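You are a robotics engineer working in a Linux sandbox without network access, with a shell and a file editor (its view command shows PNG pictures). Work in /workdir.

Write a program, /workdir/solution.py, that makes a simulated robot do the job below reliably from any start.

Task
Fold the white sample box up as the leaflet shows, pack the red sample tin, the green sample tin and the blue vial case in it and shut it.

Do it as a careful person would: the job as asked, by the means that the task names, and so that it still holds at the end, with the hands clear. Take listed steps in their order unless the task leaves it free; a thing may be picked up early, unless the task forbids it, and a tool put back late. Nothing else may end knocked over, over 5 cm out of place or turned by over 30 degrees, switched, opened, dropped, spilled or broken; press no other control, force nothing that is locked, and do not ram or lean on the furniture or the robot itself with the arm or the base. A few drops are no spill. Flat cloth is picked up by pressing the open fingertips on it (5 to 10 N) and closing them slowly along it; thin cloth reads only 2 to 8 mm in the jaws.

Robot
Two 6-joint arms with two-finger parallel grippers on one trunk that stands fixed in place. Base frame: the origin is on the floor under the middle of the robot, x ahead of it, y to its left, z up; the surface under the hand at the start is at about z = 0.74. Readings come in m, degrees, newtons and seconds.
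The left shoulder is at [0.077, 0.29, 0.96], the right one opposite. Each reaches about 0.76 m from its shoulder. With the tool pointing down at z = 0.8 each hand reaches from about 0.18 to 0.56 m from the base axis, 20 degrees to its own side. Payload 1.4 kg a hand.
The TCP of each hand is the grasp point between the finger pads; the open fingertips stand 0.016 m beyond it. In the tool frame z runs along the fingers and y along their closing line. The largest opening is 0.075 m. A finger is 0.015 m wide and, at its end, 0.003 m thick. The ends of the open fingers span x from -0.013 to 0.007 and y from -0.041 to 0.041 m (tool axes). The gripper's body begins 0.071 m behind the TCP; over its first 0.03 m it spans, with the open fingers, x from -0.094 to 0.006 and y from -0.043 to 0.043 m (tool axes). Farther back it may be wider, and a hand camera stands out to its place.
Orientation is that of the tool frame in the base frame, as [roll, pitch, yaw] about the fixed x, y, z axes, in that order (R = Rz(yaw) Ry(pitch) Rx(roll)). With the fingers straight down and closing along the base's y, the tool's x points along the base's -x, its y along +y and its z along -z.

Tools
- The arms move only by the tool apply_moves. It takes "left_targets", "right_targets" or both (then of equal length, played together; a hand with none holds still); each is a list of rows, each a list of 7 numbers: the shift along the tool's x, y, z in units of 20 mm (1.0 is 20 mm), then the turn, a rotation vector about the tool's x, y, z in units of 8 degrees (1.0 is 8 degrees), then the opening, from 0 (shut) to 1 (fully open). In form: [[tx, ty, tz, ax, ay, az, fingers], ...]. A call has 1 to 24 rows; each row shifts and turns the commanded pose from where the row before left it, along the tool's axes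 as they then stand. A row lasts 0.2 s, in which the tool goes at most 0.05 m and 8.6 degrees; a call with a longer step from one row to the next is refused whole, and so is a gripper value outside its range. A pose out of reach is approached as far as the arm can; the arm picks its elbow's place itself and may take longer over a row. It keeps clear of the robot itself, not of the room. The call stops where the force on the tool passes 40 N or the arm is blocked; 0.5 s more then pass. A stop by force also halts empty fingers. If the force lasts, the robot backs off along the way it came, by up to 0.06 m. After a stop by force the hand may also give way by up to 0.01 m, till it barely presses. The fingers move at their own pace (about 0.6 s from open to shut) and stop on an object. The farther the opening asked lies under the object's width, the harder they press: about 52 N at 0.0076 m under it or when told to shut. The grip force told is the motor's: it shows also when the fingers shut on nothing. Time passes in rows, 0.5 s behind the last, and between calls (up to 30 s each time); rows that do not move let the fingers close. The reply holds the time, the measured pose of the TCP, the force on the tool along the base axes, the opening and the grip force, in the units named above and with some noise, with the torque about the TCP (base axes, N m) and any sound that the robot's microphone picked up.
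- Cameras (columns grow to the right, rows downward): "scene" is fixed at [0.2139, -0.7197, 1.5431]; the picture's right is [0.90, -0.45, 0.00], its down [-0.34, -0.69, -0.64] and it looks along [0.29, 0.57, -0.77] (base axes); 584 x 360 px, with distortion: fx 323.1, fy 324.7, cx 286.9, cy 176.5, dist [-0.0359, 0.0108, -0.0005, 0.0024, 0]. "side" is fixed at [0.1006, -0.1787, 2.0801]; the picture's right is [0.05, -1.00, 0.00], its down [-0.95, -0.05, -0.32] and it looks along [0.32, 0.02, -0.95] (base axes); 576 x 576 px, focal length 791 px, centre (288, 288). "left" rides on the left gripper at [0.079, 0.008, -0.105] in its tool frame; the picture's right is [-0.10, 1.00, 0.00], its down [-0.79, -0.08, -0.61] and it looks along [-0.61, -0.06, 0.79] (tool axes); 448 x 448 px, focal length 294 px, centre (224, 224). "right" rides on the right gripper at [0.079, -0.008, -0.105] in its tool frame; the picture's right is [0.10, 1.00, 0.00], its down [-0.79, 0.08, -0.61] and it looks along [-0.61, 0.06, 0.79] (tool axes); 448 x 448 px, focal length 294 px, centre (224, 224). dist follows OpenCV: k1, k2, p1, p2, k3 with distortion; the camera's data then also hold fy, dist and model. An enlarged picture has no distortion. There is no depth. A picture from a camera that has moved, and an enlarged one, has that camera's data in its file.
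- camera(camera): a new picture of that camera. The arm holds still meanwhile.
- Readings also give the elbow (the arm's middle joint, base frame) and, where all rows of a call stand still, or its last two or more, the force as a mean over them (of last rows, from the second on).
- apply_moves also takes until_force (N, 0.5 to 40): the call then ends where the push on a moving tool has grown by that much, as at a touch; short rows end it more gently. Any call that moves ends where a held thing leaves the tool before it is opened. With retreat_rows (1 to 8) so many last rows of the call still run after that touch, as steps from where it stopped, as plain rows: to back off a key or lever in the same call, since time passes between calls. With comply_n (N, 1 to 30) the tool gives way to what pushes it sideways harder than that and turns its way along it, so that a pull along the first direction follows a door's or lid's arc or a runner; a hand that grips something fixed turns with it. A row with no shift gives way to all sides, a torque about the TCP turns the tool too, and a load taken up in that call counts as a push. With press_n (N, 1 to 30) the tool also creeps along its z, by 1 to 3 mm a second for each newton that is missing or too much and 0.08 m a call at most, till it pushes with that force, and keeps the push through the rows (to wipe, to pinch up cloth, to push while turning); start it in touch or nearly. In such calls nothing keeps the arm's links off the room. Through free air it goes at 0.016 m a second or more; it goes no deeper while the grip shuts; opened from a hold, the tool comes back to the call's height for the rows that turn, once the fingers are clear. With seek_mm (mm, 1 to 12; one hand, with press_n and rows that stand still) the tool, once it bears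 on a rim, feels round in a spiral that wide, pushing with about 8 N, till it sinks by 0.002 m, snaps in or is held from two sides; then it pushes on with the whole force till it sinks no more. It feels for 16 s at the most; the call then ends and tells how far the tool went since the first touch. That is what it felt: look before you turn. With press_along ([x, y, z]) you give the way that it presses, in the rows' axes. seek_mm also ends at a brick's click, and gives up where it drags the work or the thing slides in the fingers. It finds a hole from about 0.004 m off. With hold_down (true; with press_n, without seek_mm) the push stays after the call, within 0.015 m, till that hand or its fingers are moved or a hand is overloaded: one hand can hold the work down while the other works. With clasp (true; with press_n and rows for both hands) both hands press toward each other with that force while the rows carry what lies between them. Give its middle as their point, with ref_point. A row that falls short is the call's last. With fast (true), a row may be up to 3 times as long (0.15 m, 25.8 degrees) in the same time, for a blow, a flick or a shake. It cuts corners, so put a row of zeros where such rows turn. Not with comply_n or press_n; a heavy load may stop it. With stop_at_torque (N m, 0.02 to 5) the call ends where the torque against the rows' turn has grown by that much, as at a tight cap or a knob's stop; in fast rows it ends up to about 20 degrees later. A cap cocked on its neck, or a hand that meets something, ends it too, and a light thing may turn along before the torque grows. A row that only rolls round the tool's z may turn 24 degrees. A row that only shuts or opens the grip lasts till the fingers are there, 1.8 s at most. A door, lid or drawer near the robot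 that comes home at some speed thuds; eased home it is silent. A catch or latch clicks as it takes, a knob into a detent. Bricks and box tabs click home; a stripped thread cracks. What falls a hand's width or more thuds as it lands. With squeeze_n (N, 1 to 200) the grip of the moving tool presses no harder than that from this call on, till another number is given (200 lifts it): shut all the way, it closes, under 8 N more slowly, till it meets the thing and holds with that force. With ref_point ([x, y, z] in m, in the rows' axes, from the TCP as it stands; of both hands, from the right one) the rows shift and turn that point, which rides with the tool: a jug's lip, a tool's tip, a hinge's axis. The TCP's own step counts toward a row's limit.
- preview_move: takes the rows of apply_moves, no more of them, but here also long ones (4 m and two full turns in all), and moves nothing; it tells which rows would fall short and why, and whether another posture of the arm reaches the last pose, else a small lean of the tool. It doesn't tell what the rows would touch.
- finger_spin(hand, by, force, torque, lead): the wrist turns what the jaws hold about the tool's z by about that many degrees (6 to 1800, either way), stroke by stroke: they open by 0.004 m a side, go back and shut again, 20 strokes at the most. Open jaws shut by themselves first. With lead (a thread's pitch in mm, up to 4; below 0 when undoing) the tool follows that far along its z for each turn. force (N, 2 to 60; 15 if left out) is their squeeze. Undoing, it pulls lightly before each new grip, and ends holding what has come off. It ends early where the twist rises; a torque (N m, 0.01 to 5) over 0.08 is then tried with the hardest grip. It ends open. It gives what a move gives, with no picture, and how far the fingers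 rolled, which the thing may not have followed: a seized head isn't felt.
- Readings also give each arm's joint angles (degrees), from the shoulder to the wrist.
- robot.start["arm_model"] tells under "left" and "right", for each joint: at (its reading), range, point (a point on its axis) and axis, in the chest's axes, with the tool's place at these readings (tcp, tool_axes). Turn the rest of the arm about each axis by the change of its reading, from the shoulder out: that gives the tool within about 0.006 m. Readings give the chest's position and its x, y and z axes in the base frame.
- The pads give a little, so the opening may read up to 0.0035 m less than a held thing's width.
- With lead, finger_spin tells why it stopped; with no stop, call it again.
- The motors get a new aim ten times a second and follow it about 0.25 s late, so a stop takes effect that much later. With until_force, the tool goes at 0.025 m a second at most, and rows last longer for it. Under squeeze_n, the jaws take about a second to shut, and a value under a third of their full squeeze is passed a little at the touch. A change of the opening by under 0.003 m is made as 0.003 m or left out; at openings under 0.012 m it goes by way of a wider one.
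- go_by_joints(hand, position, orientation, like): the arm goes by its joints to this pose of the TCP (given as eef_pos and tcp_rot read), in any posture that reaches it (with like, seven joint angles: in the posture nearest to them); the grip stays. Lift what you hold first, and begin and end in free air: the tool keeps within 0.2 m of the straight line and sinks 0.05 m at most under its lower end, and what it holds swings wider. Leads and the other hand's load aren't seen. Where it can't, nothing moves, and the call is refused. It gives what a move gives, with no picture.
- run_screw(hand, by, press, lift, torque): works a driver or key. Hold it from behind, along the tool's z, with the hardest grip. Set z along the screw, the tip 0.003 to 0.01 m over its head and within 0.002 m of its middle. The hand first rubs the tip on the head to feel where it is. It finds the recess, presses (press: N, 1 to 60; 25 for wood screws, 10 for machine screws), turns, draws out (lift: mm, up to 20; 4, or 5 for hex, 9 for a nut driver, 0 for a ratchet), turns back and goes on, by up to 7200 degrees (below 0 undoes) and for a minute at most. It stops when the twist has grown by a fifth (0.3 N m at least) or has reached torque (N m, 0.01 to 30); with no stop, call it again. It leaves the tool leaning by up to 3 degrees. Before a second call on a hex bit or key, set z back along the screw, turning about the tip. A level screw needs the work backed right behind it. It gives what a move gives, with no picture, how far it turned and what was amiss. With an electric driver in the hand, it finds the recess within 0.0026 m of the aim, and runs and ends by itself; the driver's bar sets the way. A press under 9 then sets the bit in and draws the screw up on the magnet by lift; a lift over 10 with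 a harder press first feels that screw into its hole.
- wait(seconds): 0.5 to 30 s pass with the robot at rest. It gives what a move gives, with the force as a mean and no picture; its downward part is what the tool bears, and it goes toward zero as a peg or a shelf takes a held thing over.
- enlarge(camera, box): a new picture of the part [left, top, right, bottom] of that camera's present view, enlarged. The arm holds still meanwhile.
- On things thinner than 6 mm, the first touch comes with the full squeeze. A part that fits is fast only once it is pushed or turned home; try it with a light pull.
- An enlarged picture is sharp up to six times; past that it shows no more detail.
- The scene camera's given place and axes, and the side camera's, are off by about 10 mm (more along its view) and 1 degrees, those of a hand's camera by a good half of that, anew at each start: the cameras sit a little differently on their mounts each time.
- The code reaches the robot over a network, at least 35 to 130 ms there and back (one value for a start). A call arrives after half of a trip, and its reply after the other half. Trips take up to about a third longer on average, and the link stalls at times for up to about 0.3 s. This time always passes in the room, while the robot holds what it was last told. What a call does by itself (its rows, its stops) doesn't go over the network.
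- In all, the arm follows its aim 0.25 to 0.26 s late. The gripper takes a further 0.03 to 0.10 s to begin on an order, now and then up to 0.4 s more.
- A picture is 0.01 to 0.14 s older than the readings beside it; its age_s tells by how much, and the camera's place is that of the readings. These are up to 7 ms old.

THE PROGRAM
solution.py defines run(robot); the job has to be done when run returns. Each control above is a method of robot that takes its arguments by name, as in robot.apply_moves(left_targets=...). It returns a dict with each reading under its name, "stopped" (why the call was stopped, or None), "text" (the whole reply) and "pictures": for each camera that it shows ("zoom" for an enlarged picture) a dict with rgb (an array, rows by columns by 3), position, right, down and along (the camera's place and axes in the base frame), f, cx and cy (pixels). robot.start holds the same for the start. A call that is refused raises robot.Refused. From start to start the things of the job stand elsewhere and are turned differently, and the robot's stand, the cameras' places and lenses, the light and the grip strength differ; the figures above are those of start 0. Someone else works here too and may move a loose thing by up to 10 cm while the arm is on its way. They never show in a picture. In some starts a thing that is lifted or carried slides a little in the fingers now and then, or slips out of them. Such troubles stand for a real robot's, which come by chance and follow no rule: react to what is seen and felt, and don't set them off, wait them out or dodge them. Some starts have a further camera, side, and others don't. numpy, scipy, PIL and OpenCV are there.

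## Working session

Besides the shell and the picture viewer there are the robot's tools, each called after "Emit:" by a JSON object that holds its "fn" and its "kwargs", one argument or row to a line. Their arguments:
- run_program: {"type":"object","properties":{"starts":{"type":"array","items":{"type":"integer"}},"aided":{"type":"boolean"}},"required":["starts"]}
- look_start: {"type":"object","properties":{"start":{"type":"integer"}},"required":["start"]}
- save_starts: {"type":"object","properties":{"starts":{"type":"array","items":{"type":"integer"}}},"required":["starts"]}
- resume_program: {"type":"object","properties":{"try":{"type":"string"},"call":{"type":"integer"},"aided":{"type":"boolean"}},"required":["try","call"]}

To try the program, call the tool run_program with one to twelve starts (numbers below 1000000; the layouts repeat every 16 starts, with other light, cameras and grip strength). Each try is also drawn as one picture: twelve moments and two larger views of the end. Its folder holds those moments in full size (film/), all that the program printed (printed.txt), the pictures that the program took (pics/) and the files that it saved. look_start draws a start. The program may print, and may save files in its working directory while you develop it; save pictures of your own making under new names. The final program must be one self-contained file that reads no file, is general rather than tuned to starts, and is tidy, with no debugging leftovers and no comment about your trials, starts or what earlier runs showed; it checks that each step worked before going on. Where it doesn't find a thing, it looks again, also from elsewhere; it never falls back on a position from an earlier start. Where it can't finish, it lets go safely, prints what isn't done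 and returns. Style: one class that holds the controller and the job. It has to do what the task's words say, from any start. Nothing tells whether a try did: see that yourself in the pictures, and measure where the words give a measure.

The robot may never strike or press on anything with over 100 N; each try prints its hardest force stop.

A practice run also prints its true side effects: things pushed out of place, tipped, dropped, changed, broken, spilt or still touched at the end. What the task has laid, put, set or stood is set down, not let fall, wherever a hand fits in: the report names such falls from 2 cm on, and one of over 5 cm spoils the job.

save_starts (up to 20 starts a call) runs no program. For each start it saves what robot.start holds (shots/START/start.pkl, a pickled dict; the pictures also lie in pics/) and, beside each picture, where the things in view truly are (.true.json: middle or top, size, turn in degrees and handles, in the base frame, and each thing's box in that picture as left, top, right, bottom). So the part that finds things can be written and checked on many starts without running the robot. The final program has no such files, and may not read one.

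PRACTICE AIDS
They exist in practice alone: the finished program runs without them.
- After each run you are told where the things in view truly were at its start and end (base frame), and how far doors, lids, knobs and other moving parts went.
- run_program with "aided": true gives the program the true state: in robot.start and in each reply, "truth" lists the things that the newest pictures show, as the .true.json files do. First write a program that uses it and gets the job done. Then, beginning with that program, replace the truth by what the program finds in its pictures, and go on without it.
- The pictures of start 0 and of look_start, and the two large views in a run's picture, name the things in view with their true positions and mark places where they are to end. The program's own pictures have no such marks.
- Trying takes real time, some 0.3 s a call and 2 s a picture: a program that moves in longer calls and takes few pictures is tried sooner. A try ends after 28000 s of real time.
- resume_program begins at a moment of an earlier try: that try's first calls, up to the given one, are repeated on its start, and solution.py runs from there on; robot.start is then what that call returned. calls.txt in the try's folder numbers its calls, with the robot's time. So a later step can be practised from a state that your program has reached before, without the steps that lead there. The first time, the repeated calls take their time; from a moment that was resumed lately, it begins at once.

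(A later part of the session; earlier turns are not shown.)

```bash
cd /workdir; ls; cat lib0.py kin.py lib1.py
```

```text
cal.pkl
dev.py
e1.py
e2.py
e3.py
e4.py
e5.py
e6.py
e7.py
kin.py
last.sh
layouts.npy
lib0.py
lib1.py
mont.py
pics
runs
shots
solution.py
start0
v
vis.py
import time, json
import numpy as np
from scipy.spatial.transform import Rotation as Rot
np.set_printoptions(precision=4, suppress=True, linewidth=200)
def Rz(a): return Rot.from_euler('z',a,degrees=True).as_matrix()
def Ry(a): return Rot.from_euler('y',a,degrees=True).as_matrix()
def Rx(a): return Rot.from_euler('x',a,degrees=True).as_matrix()
def rv(R): return Rot.from_matrix(R).as_rotvec()
def rm(v): return Rot.from_rotvec(v).as_matrix()
DOWN=np.diag([-1.,1,-1])
def A(*x): return np.array(x,float)
class Base:
    def __init__(s,robot):
        s.robot=robot; s.r=robot.start; s.cmd={}; s.g={}; s.n=0
        for h in ('left','right'):
            s.cmd[h]=s.pose(h); s.g[h]=min(1,s.r[h+'_width']/0.075)
    def pose(s,h):
        return np.array(s.r[h+'_eef_pos']),Rot.from_euler('xyz',s.r[h+'_tcp_rot'],degrees=True).as_matrix()
    def call(s,name,**k):
        r=getattr(s.robot,name)(**k); s.n+=1
        if 'left_eef_pos' in r:
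            s.r=r
            for l in r['text'].split('\n'):
                if not l.startswith(('time_s','left_','right_','chest','left joints','right joints')): print('   MSG',s.n,l[:400])
        return r
    def joints(s,h,p,R,like=None):
        k={} if like is None else dict(like=like)
        r=s.call('go_by_joints',hand=h,position=[float(x) for x in p],orientation=Rot.from_matrix(R).as_euler('xyz',degrees=True).tolist(),**k)
        s.cmd[h]=(np.array(p,float),R); return r
    def path(s,left=None,right=None,**k):
        P={h:v for h,v in (('left',left),('right',right)) if v}
        n=max(len(v) for v in P.values())
        for h in P: P[h]=list(P[h])+[P[h][-1]]*(n-len(P[h]))
        for i in range(0,n,24):
            a={}
            for h,v in P.items():
                rows=[]
                for p,R,g in v[i:i+24]:
                    p0,R0=s.cmd[h]
                    rows.append([*(R0.T@(p-p0)/0.02).tolist(),*(np.degrees(rv(R0.T@R))/8).tolist(),float(g)])
                    s.cmd[h]=(np.array(p,float),R); s.g[h]=g
                a[h+'_targets']=rows
            r=s.call('apply_moves',**a,**k)
            if r['stopped']: print('STOPPED',s.n,r['stopped']); return r
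        return r
    def line(s,h,p=None,R=None,g=None,step=0.03,start=None):
        p0,R0,g0=start or (*s.cmd[h],s.g[h])
        p=p0 if p is None else np.array(p,float); R=R0 if R is None else R; g=g0 if g is None else g
        w=rv(R0.T@R); n=max(1,int(np.ceil(max(np.linalg.norm(p-p0)/step,np.degrees(np.linalg.norm(w))/8))))
        return [(p0+(p-p0)*t,R0@rm(w*t),g) for t in np.arange(1,n+1)/n]
    def go(s,h,p=None,R=None,g=None,step=0.03,**k):
        return s.path(**{h:s.line(h,p,R,g,step)},**k)
    def show(s,h,tag=''):
        p,R=s.pose(h); c,Rc=s.cmd[h]
        print(s.n,tag,h[0],'p',p,'err',np.round((p-c)*1000,1),'rot',np.round(np.degrees(rv(R@Rc.T)),1),'F',s.r[h+'_wrist_force'],'w',s.r[h+'_width'],'q',s.r[h+'_joint angles'])
    def proj(s,pic,p):
        d=np.array(p)-pic['position']; z=d@pic['along']
        return A(pic['cx']+pic['f']*(d@pic['right'])/z,pic['cy']+pic['f']*(d@pic['down'])/z),z
    def zoom(s,cam,p,size):
        pic=s.robot.start['pictures'][cam]; uv,z=s.proj(pic,p); r=size/2*pic['f']/z
        H,W=pic['rgb'].shape[:2]; uv=np.clip(uv,r,A(W,H)-r)
        return s.call('enlarge',camera=cam,box=[int(uv[0]-r),int(uv[1]-r),int(uv[0]+r),int(uv[1]+r)])
IDX=[0,1,3,4,5,6]
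class Kin:
    def __init__(s,m,chest):
        s.at=np.radians(np.array(m['at'])[IDX]); s.rng=np.radians(np.array(m['range'])[IDX])
        s.pt=np.array(m['point'])[IDX]+chest; ax=np.array(m['axis'])[IDX]; s.ax=ax/np.linalg.norm(ax,axis=1)[:,None]
        s.p0=np.array(m['tcp'])+chest; s.R0=Rot.from_matrix(np.array(m['tool_axes']).T).as_matrix()
        s.K=[np.array([[0,-a[2],a[1]],[a[2],0,-a[0]],[-a[1],a[0],0]]) for a in s.ax]; s.K2=[k@k for k in s.K]
    def fk(s,q,full=False):
        R=np.eye(3); t=np.zeros(3); pts=np.zeros((6,3)); axs=np.zeros((6,3))
        for i,d in enumerate(q-s.at):
            pts[i]=R@s.pt[i]+t; axs[i]=R@s.ax[i]
            R=R@(np.eye(3)+np.sin(d)*s.K[i]+(1-np.cos(d))*s.K2[i]); t=pts[i]-R@s.pt[i]
        p=R@s.p0+t; R=R@s.R0
        if not full: return p,R
        return p,R,np.vstack([np.cross(axs,p-pts).T,axs.T]),pts
    def ik(s,p,R,q,it=30):
        q=q.copy(); W=np.array([1,1,1,.2,.2,.2])
        for _ in range(it):
            a,B,J,_p=s.fk(q,True); e=np.r_[p-a,rv(R@B.T)]*W
            if np.abs(e).max()<1e-6: break
            J=J*W[:,None]; d=np.linalg.solve(J.T@J+1e-6*np.eye(6),J.T@e); d*=min(1,.3/np.abs(d).max())
            q=np.clip(q+d,s.rng[:,0],s.rng[:,1])
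        return q,np.linalg.norm(e)
LAY=np.load('/workdir/layouts.npy') if False else None
BAND=np.radians([.33,1.1,.75,.62,.65,.65]); TIP=A(0,0,.016); ZT=.740
class Ctl(Base):
    def __init__(s,robot):
        super().__init__(robot)
        s.K={h:Kin(robot.start['arm_model'][h],np.array(robot.start['chest position'])) for h in ('left','right')}
        s.q={};s.fr={};s.des={};s.seen={}
        for h in s.K:
            s.q[h]=s.qm(h); s.fr[h]=np.zeros(6); s.joints(h,*s.pose(h)); s.des[h]=(*s.tip(h),s.g[h])
        t=[t for t in robot.start['truth'] if 'left side' in t['name'] or 'right side' in t['name'] or t['name']=='white sample box']
        s.box()
    def qm(s,h): return s.K[h].ik(*s.pose(h),np.radians(s.r[h+'_joint angles'])[IDX])[0]
    def tip(s,h):
        p,R=s.pose(h); return p+R@TIP,R
    def call(s,name,**k):
        r=super().call(name,**k); s.truth=r.get('truth',getattr(s,'truth',None)); return r
    def box(s):
        for t in s.truth:
            if t['name']=='white sample box': s.O=A(*t['centre'][:2],ZT); s.B=Rz(t['yaw']-180)
    def ang(s):
        ab=lambda n:''.join(w[0] if w in('left','right','front','back') else w for w in n.split()[3:])
        o=' '.join(f"{ab(t['name'])}={t['now']:.0f}" for t in sorted(s.truth,key=lambda t:t['name']) if 'now' in t and abs(t['now'])>.7)
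        b=[t for t in s.truth if t['name']=='white sample box']
        if b: o+=f" | box {np.round(s.B.T@(np.array(b[0]['centre'])-s.O)*1000)} yaw {b[0]['yaw']} tilt {b[0]['tilt']}"
        return o
    def W(s,x,y,z): return s.O+s.B@A(x,y,z)/1000
    def loc(s,p): return s.B.T@(p-s.O)*1000
    def ori(s,yaw=0,lean=0,toward=0):
        "yaw of the tool about the vertical; fingers lean by `lean` so that they point toward azimuth `toward` (box frame)"
        return s.B@Rz(toward)@Ry(-lean)@Rz(yaw-toward)@DOWN
    def seg(s,h,pts,step=.02,turn=5):
        out=[]; p0,R0,g0=s.des[h]
        for w in pts:
            w=tuple(w)+(None,)*(3-len(w)) if isinstance(w,tuple) else (w,None,None)
            p=p0 if w[0] is None else w[0]; R=R0 if w[1] is None else w[1]; g=g0 if w[2] is None else w[2]
            v=rv(R0.T@R); n=max(1,int(np.ceil(max(np.linalg.norm(p-p0)/step,np.degrees(np.linalg.norm(v))/turn)-1e-6)))
            out+=[(p0+(p-p0)*t,R0@rm(v*t),g) for t in np.arange(1,n+1)/n]; p0,R0,g0=p,R,g
        return out
    def mv(s,left=None,right=None,step=.02,turn=5,rest=0,**k):
        P={}
        for h,pts in (('left',left),('right',right)):
            if not pts: continue
            rows=[]; K=s.K[h]; last=s.cmd[h]
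            for p,R,g in s.seg(h,pts,step,turn):
                q,e=K.ik(p-R@TIP,R,s.q[h])
                if e>2e-3: print('IK',h,round(e,4),np.round(np.degrees(q)))
                s.fr[h]=np.clip(s.fr[h]+(q-s.q[h])/np.radians(.08),-1,1); s.q[h]=q
                a,B=K.fk(np.clip(q+BAND*s.fr[h],K.rng[:,0],K.rng[:,1]))
                v=rv(last[1].T@B); n=int(max(np.linalg.norm(a-last[0])/.049,np.degrees(np.linalg.norm(v))/8.5))+1
                rows+=[(last[0]+(a-last[0])*t,last[1]@rm(v*t),g) for t in np.arange(1,n+1)/n]; last=(a,B); s.des[h]=(p,R,g)
            P[h]=rows+[rows[-1]]*rest
        return s.path(**P,**k)
    def say(s,h,tag=''):
        p,R=s.tip(h); d=s.des[h]
        print(s.n,tag,h[0],np.round(s.loc(p),1),'err',np.round(s.B.T@(p-d[0])*1000,1),'F',np.round(s.B.T@s.r[h+'_wrist_force'],1),s.ang())
    def touch(s,h,x,y,z0=22,surf=0):
        s.mv(**{h:[s.W(x,y,z0)]}); z=z0-12
        for i in range(6):
            s.mv(**{h:[s.W(x,y,z)]},step=.004); e=s.loc(s.tip(h)[0])[2]
            if e-z>4: break
            z-=6
        s.say(h,'touch'); return e+.15*(e-z)-surf
```

```bash
cd /workdir; cat vis.py dev.py last.sh mont.py; cat /tmp/t2.py /tmp/t3.py; cat e7.py
```

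```text
import cv2
from scipy.ndimage import map_coordinates
def _mirror(half): return half+[(-x,y) for x,y in half[::-1]]
_HALF={ # name: parent, hinge point, hinge axis, outline, indices of the outline's segments that are creases
 'side':('base',(86.5,0),(0,-1),[(86.5,-78.2),(135.8,-78.2),(135.8,78.2),(86.5,78.2)],(0,2,3)),
 'fear':('side',(0,78.2),(1,0),[(90,78.2),(133.7,78.2),(133.7,117.8),(123.5,137.8),(90,137.8)],(0,)),
 'bear':('side',(0,-78.2),(-1,0),[(90,-78.2),(90,-134.3),(123.4,-134.3),(133.7,-114.5),(133.7,-78.2)],(4,)),
 'wing':('lid',(82.3,0),(0,-1),[(82.3,-137.4),(82.3,-276.4),(122.9,-260.2),(122.9,-182),(114.7,-165.4),(106.6,-152.9),(97.3,-143.2),(89.6,-138.4)],(0,))}
PANELS={'base':(None,(0,0),(1,0),_mirror([(86.5,-81.6),(86.5,81.6)]),(0,1,2,3)),
 'front':('base',(0,81.6),(1,0),_mirror([(86.4,81.6),(87.9,86.5),(87.9,130.6)]),(0,2,4,5)),
 'top':('front',(0,130.6),(1,0),_mirror([(83.5,130.6),(83.5,137.5)]),(1,3)),
 'inner':('top',(0,137.5),(1,0),_mirror([(83.5,137.5),(80.6,183.9),(65.1,183.9),(63.1,186.9),(32.2,186.9),(30,183.9)]),(2,4,6,8,11)),
 'back':('base',(0,-81.6),(-1,0),_mirror([(86.3,-130.6),(86.3,-81.6)]),(1,3)),
 'lid':('back',(0,-130.6),(-1,0),_mirror([(82.3,-283.2),(82.3,-130.6)]),(0,1,2,3)),
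 'flap':('lid',(0,-283.2),(-1,0),_mirror([(65,-323.3),(76.9,-283.2)]),(1,))}
for _n,(_p,_h,_a,_o,_c) in _HALF.items():
    for _s,_t in ((1,'+'),(-1,'-')):
        PANELS[_n+_t]=(_p+_t if _p=='side' else _p,(_s*_h[0],_h[1]),(_a[0],_s*_a[1]),[(_s*x,y) for x,y in _o],_c)
SLOTS=[[(s*29.6,72.5),(s*65.8,72.5),(s*65.8,77),(s*29.6,77)] for s in (1,-1)]
NAMES=list(PANELS)
def frames(ang):
    "panel -> (R, t) taking flat coordinates (mm) to box coordinates (mm)"
    F={'base':(np.eye(3),np.zeros(3))}
    for n in NAMES[1:]:
        par,h,a,_o,_c=PANELS[n]; R0,t0=F[par]; d=ang.get(n,0)
        if not d: F[n]=(R0,t0); continue
        h=A(*h,1.5); R=cv2.Rodrigues(A(*a,0)*np.radians(d))[0]; F[n]=(R0@R,t0+R0@(h-R@h))
    return F
def _samples(gap=4.):
    out=[]
    for k,n in enumerate(NAMES):
        loops=[(PANELS[n][3],PANELS[n][4],1)]+([(o,(),-1) for o in SLOTS] if n=='base' else [])
        for o,skip,sg in loops:
            o=np.array(o,float); e=np.roll(o,-1,0)-o; sg*=np.sign(np.sum(o[:,0]*e[:,1]-o[:,1]*e[:,0]))
            for i in range(len(o)):
                L=np.linalg.norm(e[i])
                if i in skip: continue
                m=max(1,int(round(L/gap))); t=e[i]/L
                out+=[(k,*(o[i]+e[i]*(j+.5)/m),*t,-t[1]*sg,t[0]*sg) for j in range(m)]
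    return np.array(out)
SAMP=_samples()
def inside(poly,p):
    o=np.array(poly,float); e=np.roll(o,-1,0)-o; sg=np.sign(np.sum(o[:,0]*e[:,1]-o[:,1]*e[:,0]))
    H=cv2.convexHull(o.astype(np.float32))[:,0].astype(float); e=np.roll(H,-1,0)-H; sg=np.sign(np.sum(H[:,0]*e[:,1]-H[:,1]*e[:,0]))
    return (sg*(e[:,0]*(p[:,None,1]-H[:,1])-e[:,1]*(p[:,None,0]-H[:,0]))>0).all(1)
class View:
    def __init__(s,pic):
        s.pic=pic; s.p=np.array(pic['position'],float); s.R=Rot.from_matrix(np.array([pic['right'],pic['down'],pic['along']]).T).as_matrix()
        s.f=A(pic['f'],pic.get('fy',pic['f'])); s.c=A(pic['cx'],pic['cy'])-.5; s.dist=pic.get('dist')
        s.rgb=np.asarray(pic['rgb']); g=s.rgb.astype(np.float32).mean(2); s.size=A(*g.shape[::-1])
        s.gray=cv2.GaussianBlur(g,(0,0),.7); s.white=np.percentile(s.gray,96)
        dark=(s.gray<.33*s.white).astype(np.uint8)
        dark=cv2.morphologyEx(dark,cv2.MORPH_OPEN,np.ones((9,9),np.uint8))
        s.dark=cv2.dilate(dark,np.ones((7,7),np.uint8))
    def pix(s,c):
        z=np.maximum(c[...,2:],1e-3); u=c[...,:2]/z
        if s.dist is not None:
            k1,k2,p1,p2,k3=s.dist; x,y=u[...,0],u[...,1]; r=np.minimum(x*x+y*y,2); d=1+r*(k1+r*(k2+r*k3))
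            u=np.stack([x*d+2*p1*x*y+p2*(r+2*x*x),y*d+p1*(r+2*y*y)+2*p2*x*y],-1)
        return u*s.f+s.c
    def at(s,im,uv,order=1): return map_coordinates(im,[uv[...,1],uv[...,0]],order=order,mode='nearest')
def edge_points(F,eye,idx,side=None):
    "points of the samples idx on the face that looks at the eye, with tangents and inward normals (box mm)"
    S=SAMP[idx]; k=S[:,0].astype(int); R=np.array([F[n][0] for n in NAMES])[k]; t=np.array([F[n][1] for n in NAMES])[k]
    P=R[:,:,0]*S[:,1:2]+R[:,:,1]*S[:,2:3]+t+1.5*R[:,:,2]
    if side is None: side=np.sign(((eye-P)*R[:,:,2]).sum(1))
    return P+1.5*side[:,None]*R[:,:,2],R[:,:,0]*S[:,3:4]+R[:,:,1]*S[:,4:5],R[:,:,0]*S[:,5:6]+R[:,:,1]*S[:,6:7],side,R[:,:,2]
def hidden(F,eye,P,own):
    h=np.zeros(len(P),bool)
    for k,n in enumerate(NAMES):
        R,t=F[n]; e=R.T@(eye-t)-A(0,0,1.5); p=(P-t)@R-A(0,0,1.5)
        m=(p[:,2]*e[2]<0)&(own!=k)
        if m.any():
            x=p[m]+(e-p[m])*(p[m,2]/(p[m,2]-e[2]))[:,None]; h[np.flatnonzero(m)[inside(PANELS[n][3],x[:,:2])]]=True
    return h
def match(v,F,Rc,eye,reach,use=None):
    "Rc, eye: camera in box coordinates. Finds the picture's edge next to each visible outline sample."
    idx=np.arange(len(SAMP)) if use is None else np.flatnonzero(np.isin(SAMP[:,0],[NAMES.index(n) for n in use]))
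    P,T,N,side,Z=edge_points(F,eye,idx); C=(P-eye)@Rc; uv=v.pix(C)
    ray=(eye-P)/np.linalg.norm(eye-P,axis=1)[:,None]
    ok=(C[:,2]>30)&(uv>3).all(1)&(uv<v.size-4).all(1)&(np.abs((ray*Z).sum(1))>.12)
    ok[ok]=~hidden(F,eye,P[ok],SAMP[idx[ok],0])
    idx,P,T,N,side,uv,C=(a[ok] for a in (idx,P,T,N,side,uv,C))
    t=v.pix(C+T@Rc)-uv; t/=np.linalg.norm(t,axis=1)[:,None]+1e-9; n=t[:,::-1]*A(1,-1); n*=-np.sign(((v.pix(C+N@Rc)-uv)*n).sum(1))[:,None]
    d=np.arange(-reach-3,reach+3.1,1.)
    G=uv[:,None]+d[:,None]*n[:,None]; I=sum(v.at(v.gray,G+o*t[:,None]) for o in (-1.5,0,1.5))/3
    g=(I[:,:-2]-I[:,2:])/v.white; gi=g[:,2:-2]
    good=(gi>=g[:,1:-3])&(gi>g[:,3:-1])&(gi>.05)&(I[:,:-6]>.45*v.white)&(v.at(v.dark,G[:,3:-3],0)==0)&(G[:,3:-3]>2).all(2)&(G[:,3:-3]<v.size-3).all(2)
    sc=np.where(good,np.minimum(gi,.15)*np.exp(-.7*(d[3:-3]/reach)**2),0); j=sc.argmax(1); r=np.arange(len(j)); hit=sc[r,j]>0
    a,b,c=g[r,j+1],g[r,j+2],g[r,j+3]; off=d[3:-3][j]+np.clip(.5*(a-c)/np.minimum(a-2*b+c,-1e-6),-.5,.5)
    clear=v.at(v.dark,uv,0)==0
    return dict(idx=idx[hit],side=side[hit],n=n[hit],uv=(uv+off[:,None]*n)[hit],off=off[hit],seen=idx[clear],all=uv)
def fit(views,model,sigma,reaches=(12,8,5,3,3),x=None,use=None,noise=1.):
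    "model(x) -> (angles, [(Rc, eye) per view]); x has the zero-mean prior sigma"
    sigma=np.array(sigma,float); x=np.zeros(len(sigma)) if x is None else np.array(x,float)
    for reach in reaches:
        ang,cams=model(x); F=frames(ang); M=[match(v,F,*c,reach,use) for v,c in zip(views,cams)]
        def res(x):
            ang,cams=model(x); F=frames(ang)
            return np.concatenate([((v.pix((edge_points(F,e,m['idx'],m['side'])[0]-e)@Rc)-m['uv'])*m['n']).sum(1) for v,(Rc,e),m in zip(views,cams,M)])
        r=res(x); J=np.array([(res(x+d*1e-3)-r)*1e3 for d in np.diag(sigma)]).T; dx=np.zeros(len(x))
        for c in np.geomspace(reach,max(reach/5,.7),6):
            w=1/(1+((r+J@dx)/c)**2)**2/(noise*max(1.5,reach/2))**2; H=J.T@(J*w[:,None])+np.eye(len(x)); dx=-np.linalg.solve(H,J.T@(w*r)+x/sigma)
        x=x+dx*sigma
    r=r+J@dx; inl=np.abs(r)<1.2
    return dict(x=x,sd=np.sqrt(np.diag(np.linalg.inv(H)))*sigma,cov=np.linalg.inv(H)*np.outer(sigma,sigma),n=int(inl.sum()),of=sum(len(m['seen']) for m in M),rms=float(np.sqrt(np.mean(r[inl]**2))) if inl.any() else 9,M=M,r=r)
def draw(v,ang,Rc,eye,m=None,k=2):
    im=cv2.resize(np.ascontiguousarray(v.rgb[...,::-1]),None,fx=k,fy=k,interpolation=cv2.INTER_CUBIC); F=frames(ang)
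    for u in match(v,F,Rc,eye,3)['all']: cv2.circle(im,tuple(int(round(a)) for a in ((u+.5)*k-.5)*4),5,(0,0,255),-1,cv2.LINE_AA,2)
    if m is not None:
        for u in m['uv']: cv2.circle(im,tuple(int(round(a)) for a in ((u+.5)*k-.5)*4),3,(0,255,0),-1,cv2.LINE_AA,2)
    return im
import os,sys,glob,pickle
os.chdir('/workdir')
for _f in ('lib0.py','kin.py','vis.py'): exec(open(_f).read())
def loadpic(f):
    f=f.rsplit('.',1)[0]; j=json.load(open(f+'.json')); j['rgb']=cv2.imread(f+'.png')[...,::-1]; return j
LAY=np.load('layouts.npy')
def tile(ims,cols,w,out='v/a.png'):
    ims=[cv2.resize(i,(w,int(i.shape[0]*w/i.shape[1])),interpolation=cv2.INTER_AREA) for i in ims]; h=max(i.shape[0] for i in ims)
    M=np.zeros((h*((len(ims)+cols-1)//cols),w*cols,3),np.uint8)
    for k,i in enumerate(ims): M[k//cols*h:k//cols*h+i.shape[0],k%cols*w:k%cols*w+w]=i
    cv2.imwrite(out,M)
#!/bin/bash
# last.sh [cols] [w]: montage of the newest run's pictures
d=$(ls -dt /workdir/runs/* | head -1); python3 /workdir/mont.py /workdir/v/a.png ${1:-4} ${2:-400} $(ls $d/pics/*.png | grep -v /000_); echo $d
import sys
from PIL import Image, ImageDraw
out=sys.argv[1]; cols=int(sys.argv[2]); w=int(sys.argv[3]); fs=sys.argv[4:]
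ims=[Image.open(f).convert('RGB') for f in fs]
ims=[i.resize((w,int(i.height*w/i.width)),Image.LANCZOS) for i in ims]
h=max(i.height for i in ims)
M=Image.new('RGB',(w*cols,h*((len(ims)+cols-1)//cols)))
for k,i in enumerate(ims):
    ImageDraw.Draw(i).text((3,3),fs[k].split('/')[-1],fill=(255,255,0))
    M.paste(i,(k%cols*w,k//cols*h))
M.save(out)
exec(open('/workdir/dev.py').read())
D={}
for s in (1,15,7):
  d=f'runs/010_start{s}'; log=json.load(open(d+'/log.json')); M=json.load(open(d+'/model.json')); fs=[f for f in sorted(glob.glob(d+'/pics/*.png')) if '/000_' not in f]
  O=A(*LAY[s,:2],.74); B=Rz(np.degrees(LAY[s,2])); assert len(fs)==len(log)
  for l,fn in zip(log,fs):
    h=l['h']; K=Kin(M[h],A(0,0,.96)); v=View(loadpic(fn)); l['fn']=fn
    tcp,Rt=K.fk(np.array(l['q'])); l['mount']=(Rt.T@(v.p-tcp),Rt.T@v.R)
    if l['kind']!='z':
      def model(x):
        R=rm(np.radians(x[3:])); return {},[(B.T@R@v.R,B.T@(tcp+R@(v.p-tcp)-O)*1000+B.T@x[:3])]
      f=max((fit([v],model,[10,10,10,3,3,3],(r,30,20,14,8,5,3,3)) for r in (30,50,70)),key=lambda f:f['n'])
      Rc,e=model(f['x'])[1][0]; l.update(cam=(O+B@e/1000,B@Rc),x=f['x'],cov=f['cov'],n=f['n'],of=f['of'])
      if s==1: print(h[0],l['kind'],np.round(f['x'],1),np.round(f['sd'].max(),1),f['n'],f['of'],round(f['rms'],2))
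    D.setdefault((s,h),dict(M=M[h],log=[]))['log'].append(l)
pickle.dump(D,open('cal.pkl','wb'))
for k in D: print(k,D[k]['log'][0]['mount'][0],D[k]['log'][9]['mount'][0],np.degrees(rv(D[k]['log'][0]['mount'][1])))
exec(open('/workdir/dev.py').read())
from scipy.optimize import least_squares
D=pickle.load(open('cal.pkl','rb'))
def grav(K,q):
    p,R,J,pts=K.fk(q,True); ax=J[3:].T
    ms=[(1,1.3,(pts[1]+pts[2])/2),(2,1.0,(pts[2]+pts[3])/2),(3,.45,(pts[3]+pts[4])/2),(4,.4,pts[5]),(5,.6,p+R@A(-.04,0,-.09))]
    return np.array([sum(np.cross(c-pts[j],A(0,0,-9.81*m))@ax[j] for k,m,c in ms if k>=j) for j in range(6)])
for key,d in D.items():
    s,h=key
    if key==(7,'left'): continue
    K=Kin(d['M'],A(0,0,.96)); st=pickle.load(open(f'shots/{s}/start.pkl','rb')); v=View(st['pictures'][h])
    Rt=Rot.from_euler('xyz',st[h+'_tcp_rot'],degrees=True).as_matrix(); mp,mR=Rt.T@(v.p-np.array(st[h+'_eef_pos'])),Rt.T@v.R
    L=[l for l in d['log'] if l['kind'] in('free','shut') and l['n']>.95*l['of']]
    for l in L:
        v=View(loadpic(l['fn'])); R=v.R@mR.T; l['qr']=K.ik(v.p-R@mp,R,np.array(l['q']))[0]; l['g']=grav(K,l['qr']); l['v']=v; l['tcp']=K.fk(np.array(l['q']))[0]
    def res(x,raw=False):
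        out=[]
        for l in L:
            q=l['qr']+np.radians(x[:6]+x[12:18]*l['g']+x[18:24]*np.array(l['fr'])+x[24:30]*np.tanh(l['g']/.05))
            p,R=K.fk(q); cp=p+R@(mp+x[6:9]/1000); cR=R@rm(np.radians(x[9:12]))@mR
            dR=cR@l['v'].R.T; t=(cp-l['tcp']-dR@(l['v'].p-l['tcp']))*1000; e=np.r_[t,np.degrees(rv(dR))]-l['x']
            out.append(e if raw else np.linalg.solve(np.linalg.cholesky(l['cov']+np.diag([.3,.3,.3,.05,.05,.05])**2),e))
        return np.array(out) if raw else np.r_[np.ravel(out),x/sig]
    print(key,len(L),'grav',np.mean([l['g'] for l in L],0))
    for name,fl,bl,gb in (('off',1e-4,1e-4,1e-4),('flex',1,1e-4,1e-4),('all',1,.5,.5)):
        sig=np.r_[[3]*6,[4]*3,[.5]*3,[fl]*6,[bl]*6,[gb]*6]
        x=least_squares(res,np.zeros(30),x_scale=sig,loss='soft_l1').x
        print('  ',name,'rms',np.round(res(x,True).std(0),2),'off',np.round(x[:6],1),'mount',np.round(x[6:12],1))
    print('     flex',np.round(x[12:18],2),'dir',np.round(x[18:24],2),'gsign',np.round(x[24:],2))
    d['x']=x; d['mount']=(mp,mR)
    for l in d['log']:
        if l['kind']=='touch':
            cp,cR=l['cam']; R=cR@mR.T@rm(-np.radians(x[9:12])); p=cp-R@(mp+x[6:9]/1000); print('     touch z',round((p+R@A(0,0,.016))[2]*1000-743,1),np.round(R[2],2),l['F'])
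def run(robot):
    s=Ctl(robot); L,R='left','right'; rng=np.random.default_rng(1); log=[]
    json.dump(robot.start['arm_model'],open('model.json','w'))
    def rec(h,kind,box=None):
        if box: s.call('enlarge',camera=h,box=box)
        else: s.call('camera',camera=h)
        log.append(dict(h=h,kind=kind,fr=s.fr[h].tolist(),q=s.qm(h).tolist(),qd=s.q[h].tolist(),w=s.r[h+'_width'],F=s.r[h+'_wrist_force'],T=s.r[h+'_torque']))
    for h,o,sg in ((R,L,-1),(L,R,1)):
        s.mv(**{o:[(A(.3,-sg*.4,.95),DOWN)]},step=.04,turn=8)
        s.mv(**{h:[(s.W(-20,-20,70),s.ori(0,0,0),1)]},step=.04,turn=8,rest=2)
        rec(h,'open'); rec(h,'z',[115,160,190,235]); rec(h,'z',[275,165,350,240])
        s.mv(**{h:[(None,None,0)]},rest=3); rec(h,'shut'); rec(h,'z',[190,170,265,245])
        for i in range(16):
            while True:
                p=s.W(rng.uniform(-90,110),rng.uniform(-130,110),rng.uniform(50,110)); Rr=s.ori(-sg*rng.uniform(-40,120),rng.uniform(0,40),-sg*rng.uniform(10,130))
                q,e=s.K[h].ik(p-Rr@TIP,Rr,s.q[h]); pts=s.K[h].fk(q,True)[3]
                if e<1e-5 and q[2]>.5 and pts[3][0]>.26 and (np.abs(q-s.K[h].rng.T)>.1).all() and (p+Rr@A(.08,0,-.12))[0]>.22: break
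            s.mv(**{h:[(p,Rr)]},step=.04,turn=7,rest=2); rec(h,'free')
        for Rr in (s.ori(0,0,0),s.ori(-sg*60,25,-sg*60),s.ori(0,30,-sg*90)):
            s.mv(**{h:[(s.W(-20,0,35),Rr)]},rest=1); rec(h,'free')
            s.mv(**{h:[s.W(-20,0,-6)]},step=.008); rec(h,'touch')
        s.mv(**{h:[s.W(-20,0,120)]})
    json.dump(log,open('log.json','w'))
```

View /workdir/start0/pics/000_scene.png

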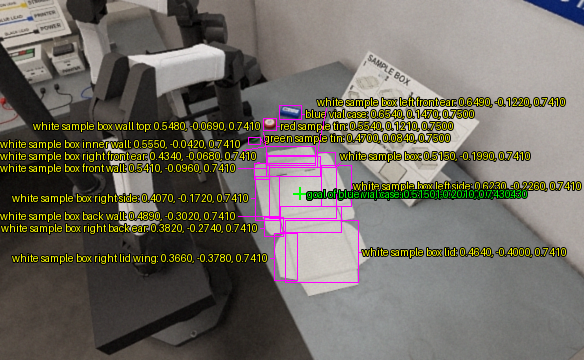

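View /workdir/start0/pics/000_side.png

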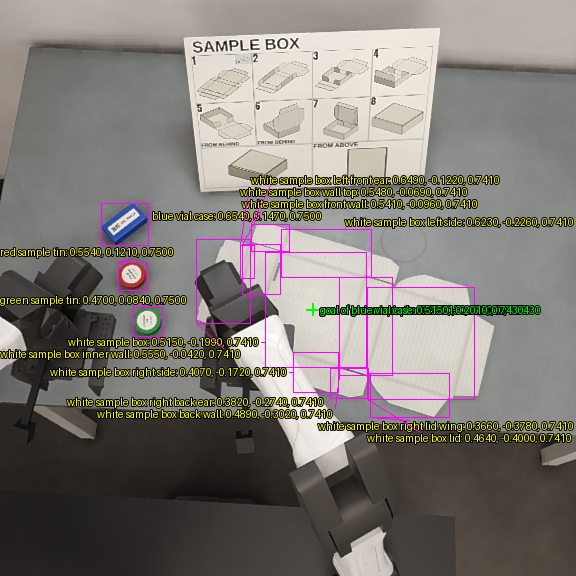

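```bash
cd /workdir; ls runs/010_start1/pics | head -12; python3 mont.py v/a.png 3 520 runs/010_start1/pics/*_right.png 2>/dev/null; f=$(ls runs/010_start1/pics/*.png | grep -v /000_ | head -5); g=$(ls runs/010_start15/pics/*.png | grep -v /000_ | head -1); python3 mont.py v/a.png 3 520 $f $g
```

```text
000_left.json
000_left.png
000_right.json
000_right.png
000_scene.json
000_scene.png
000_side.json
000_side.png
006_right.json
006_right.png
007_zoom.json
007_zoom.png
```

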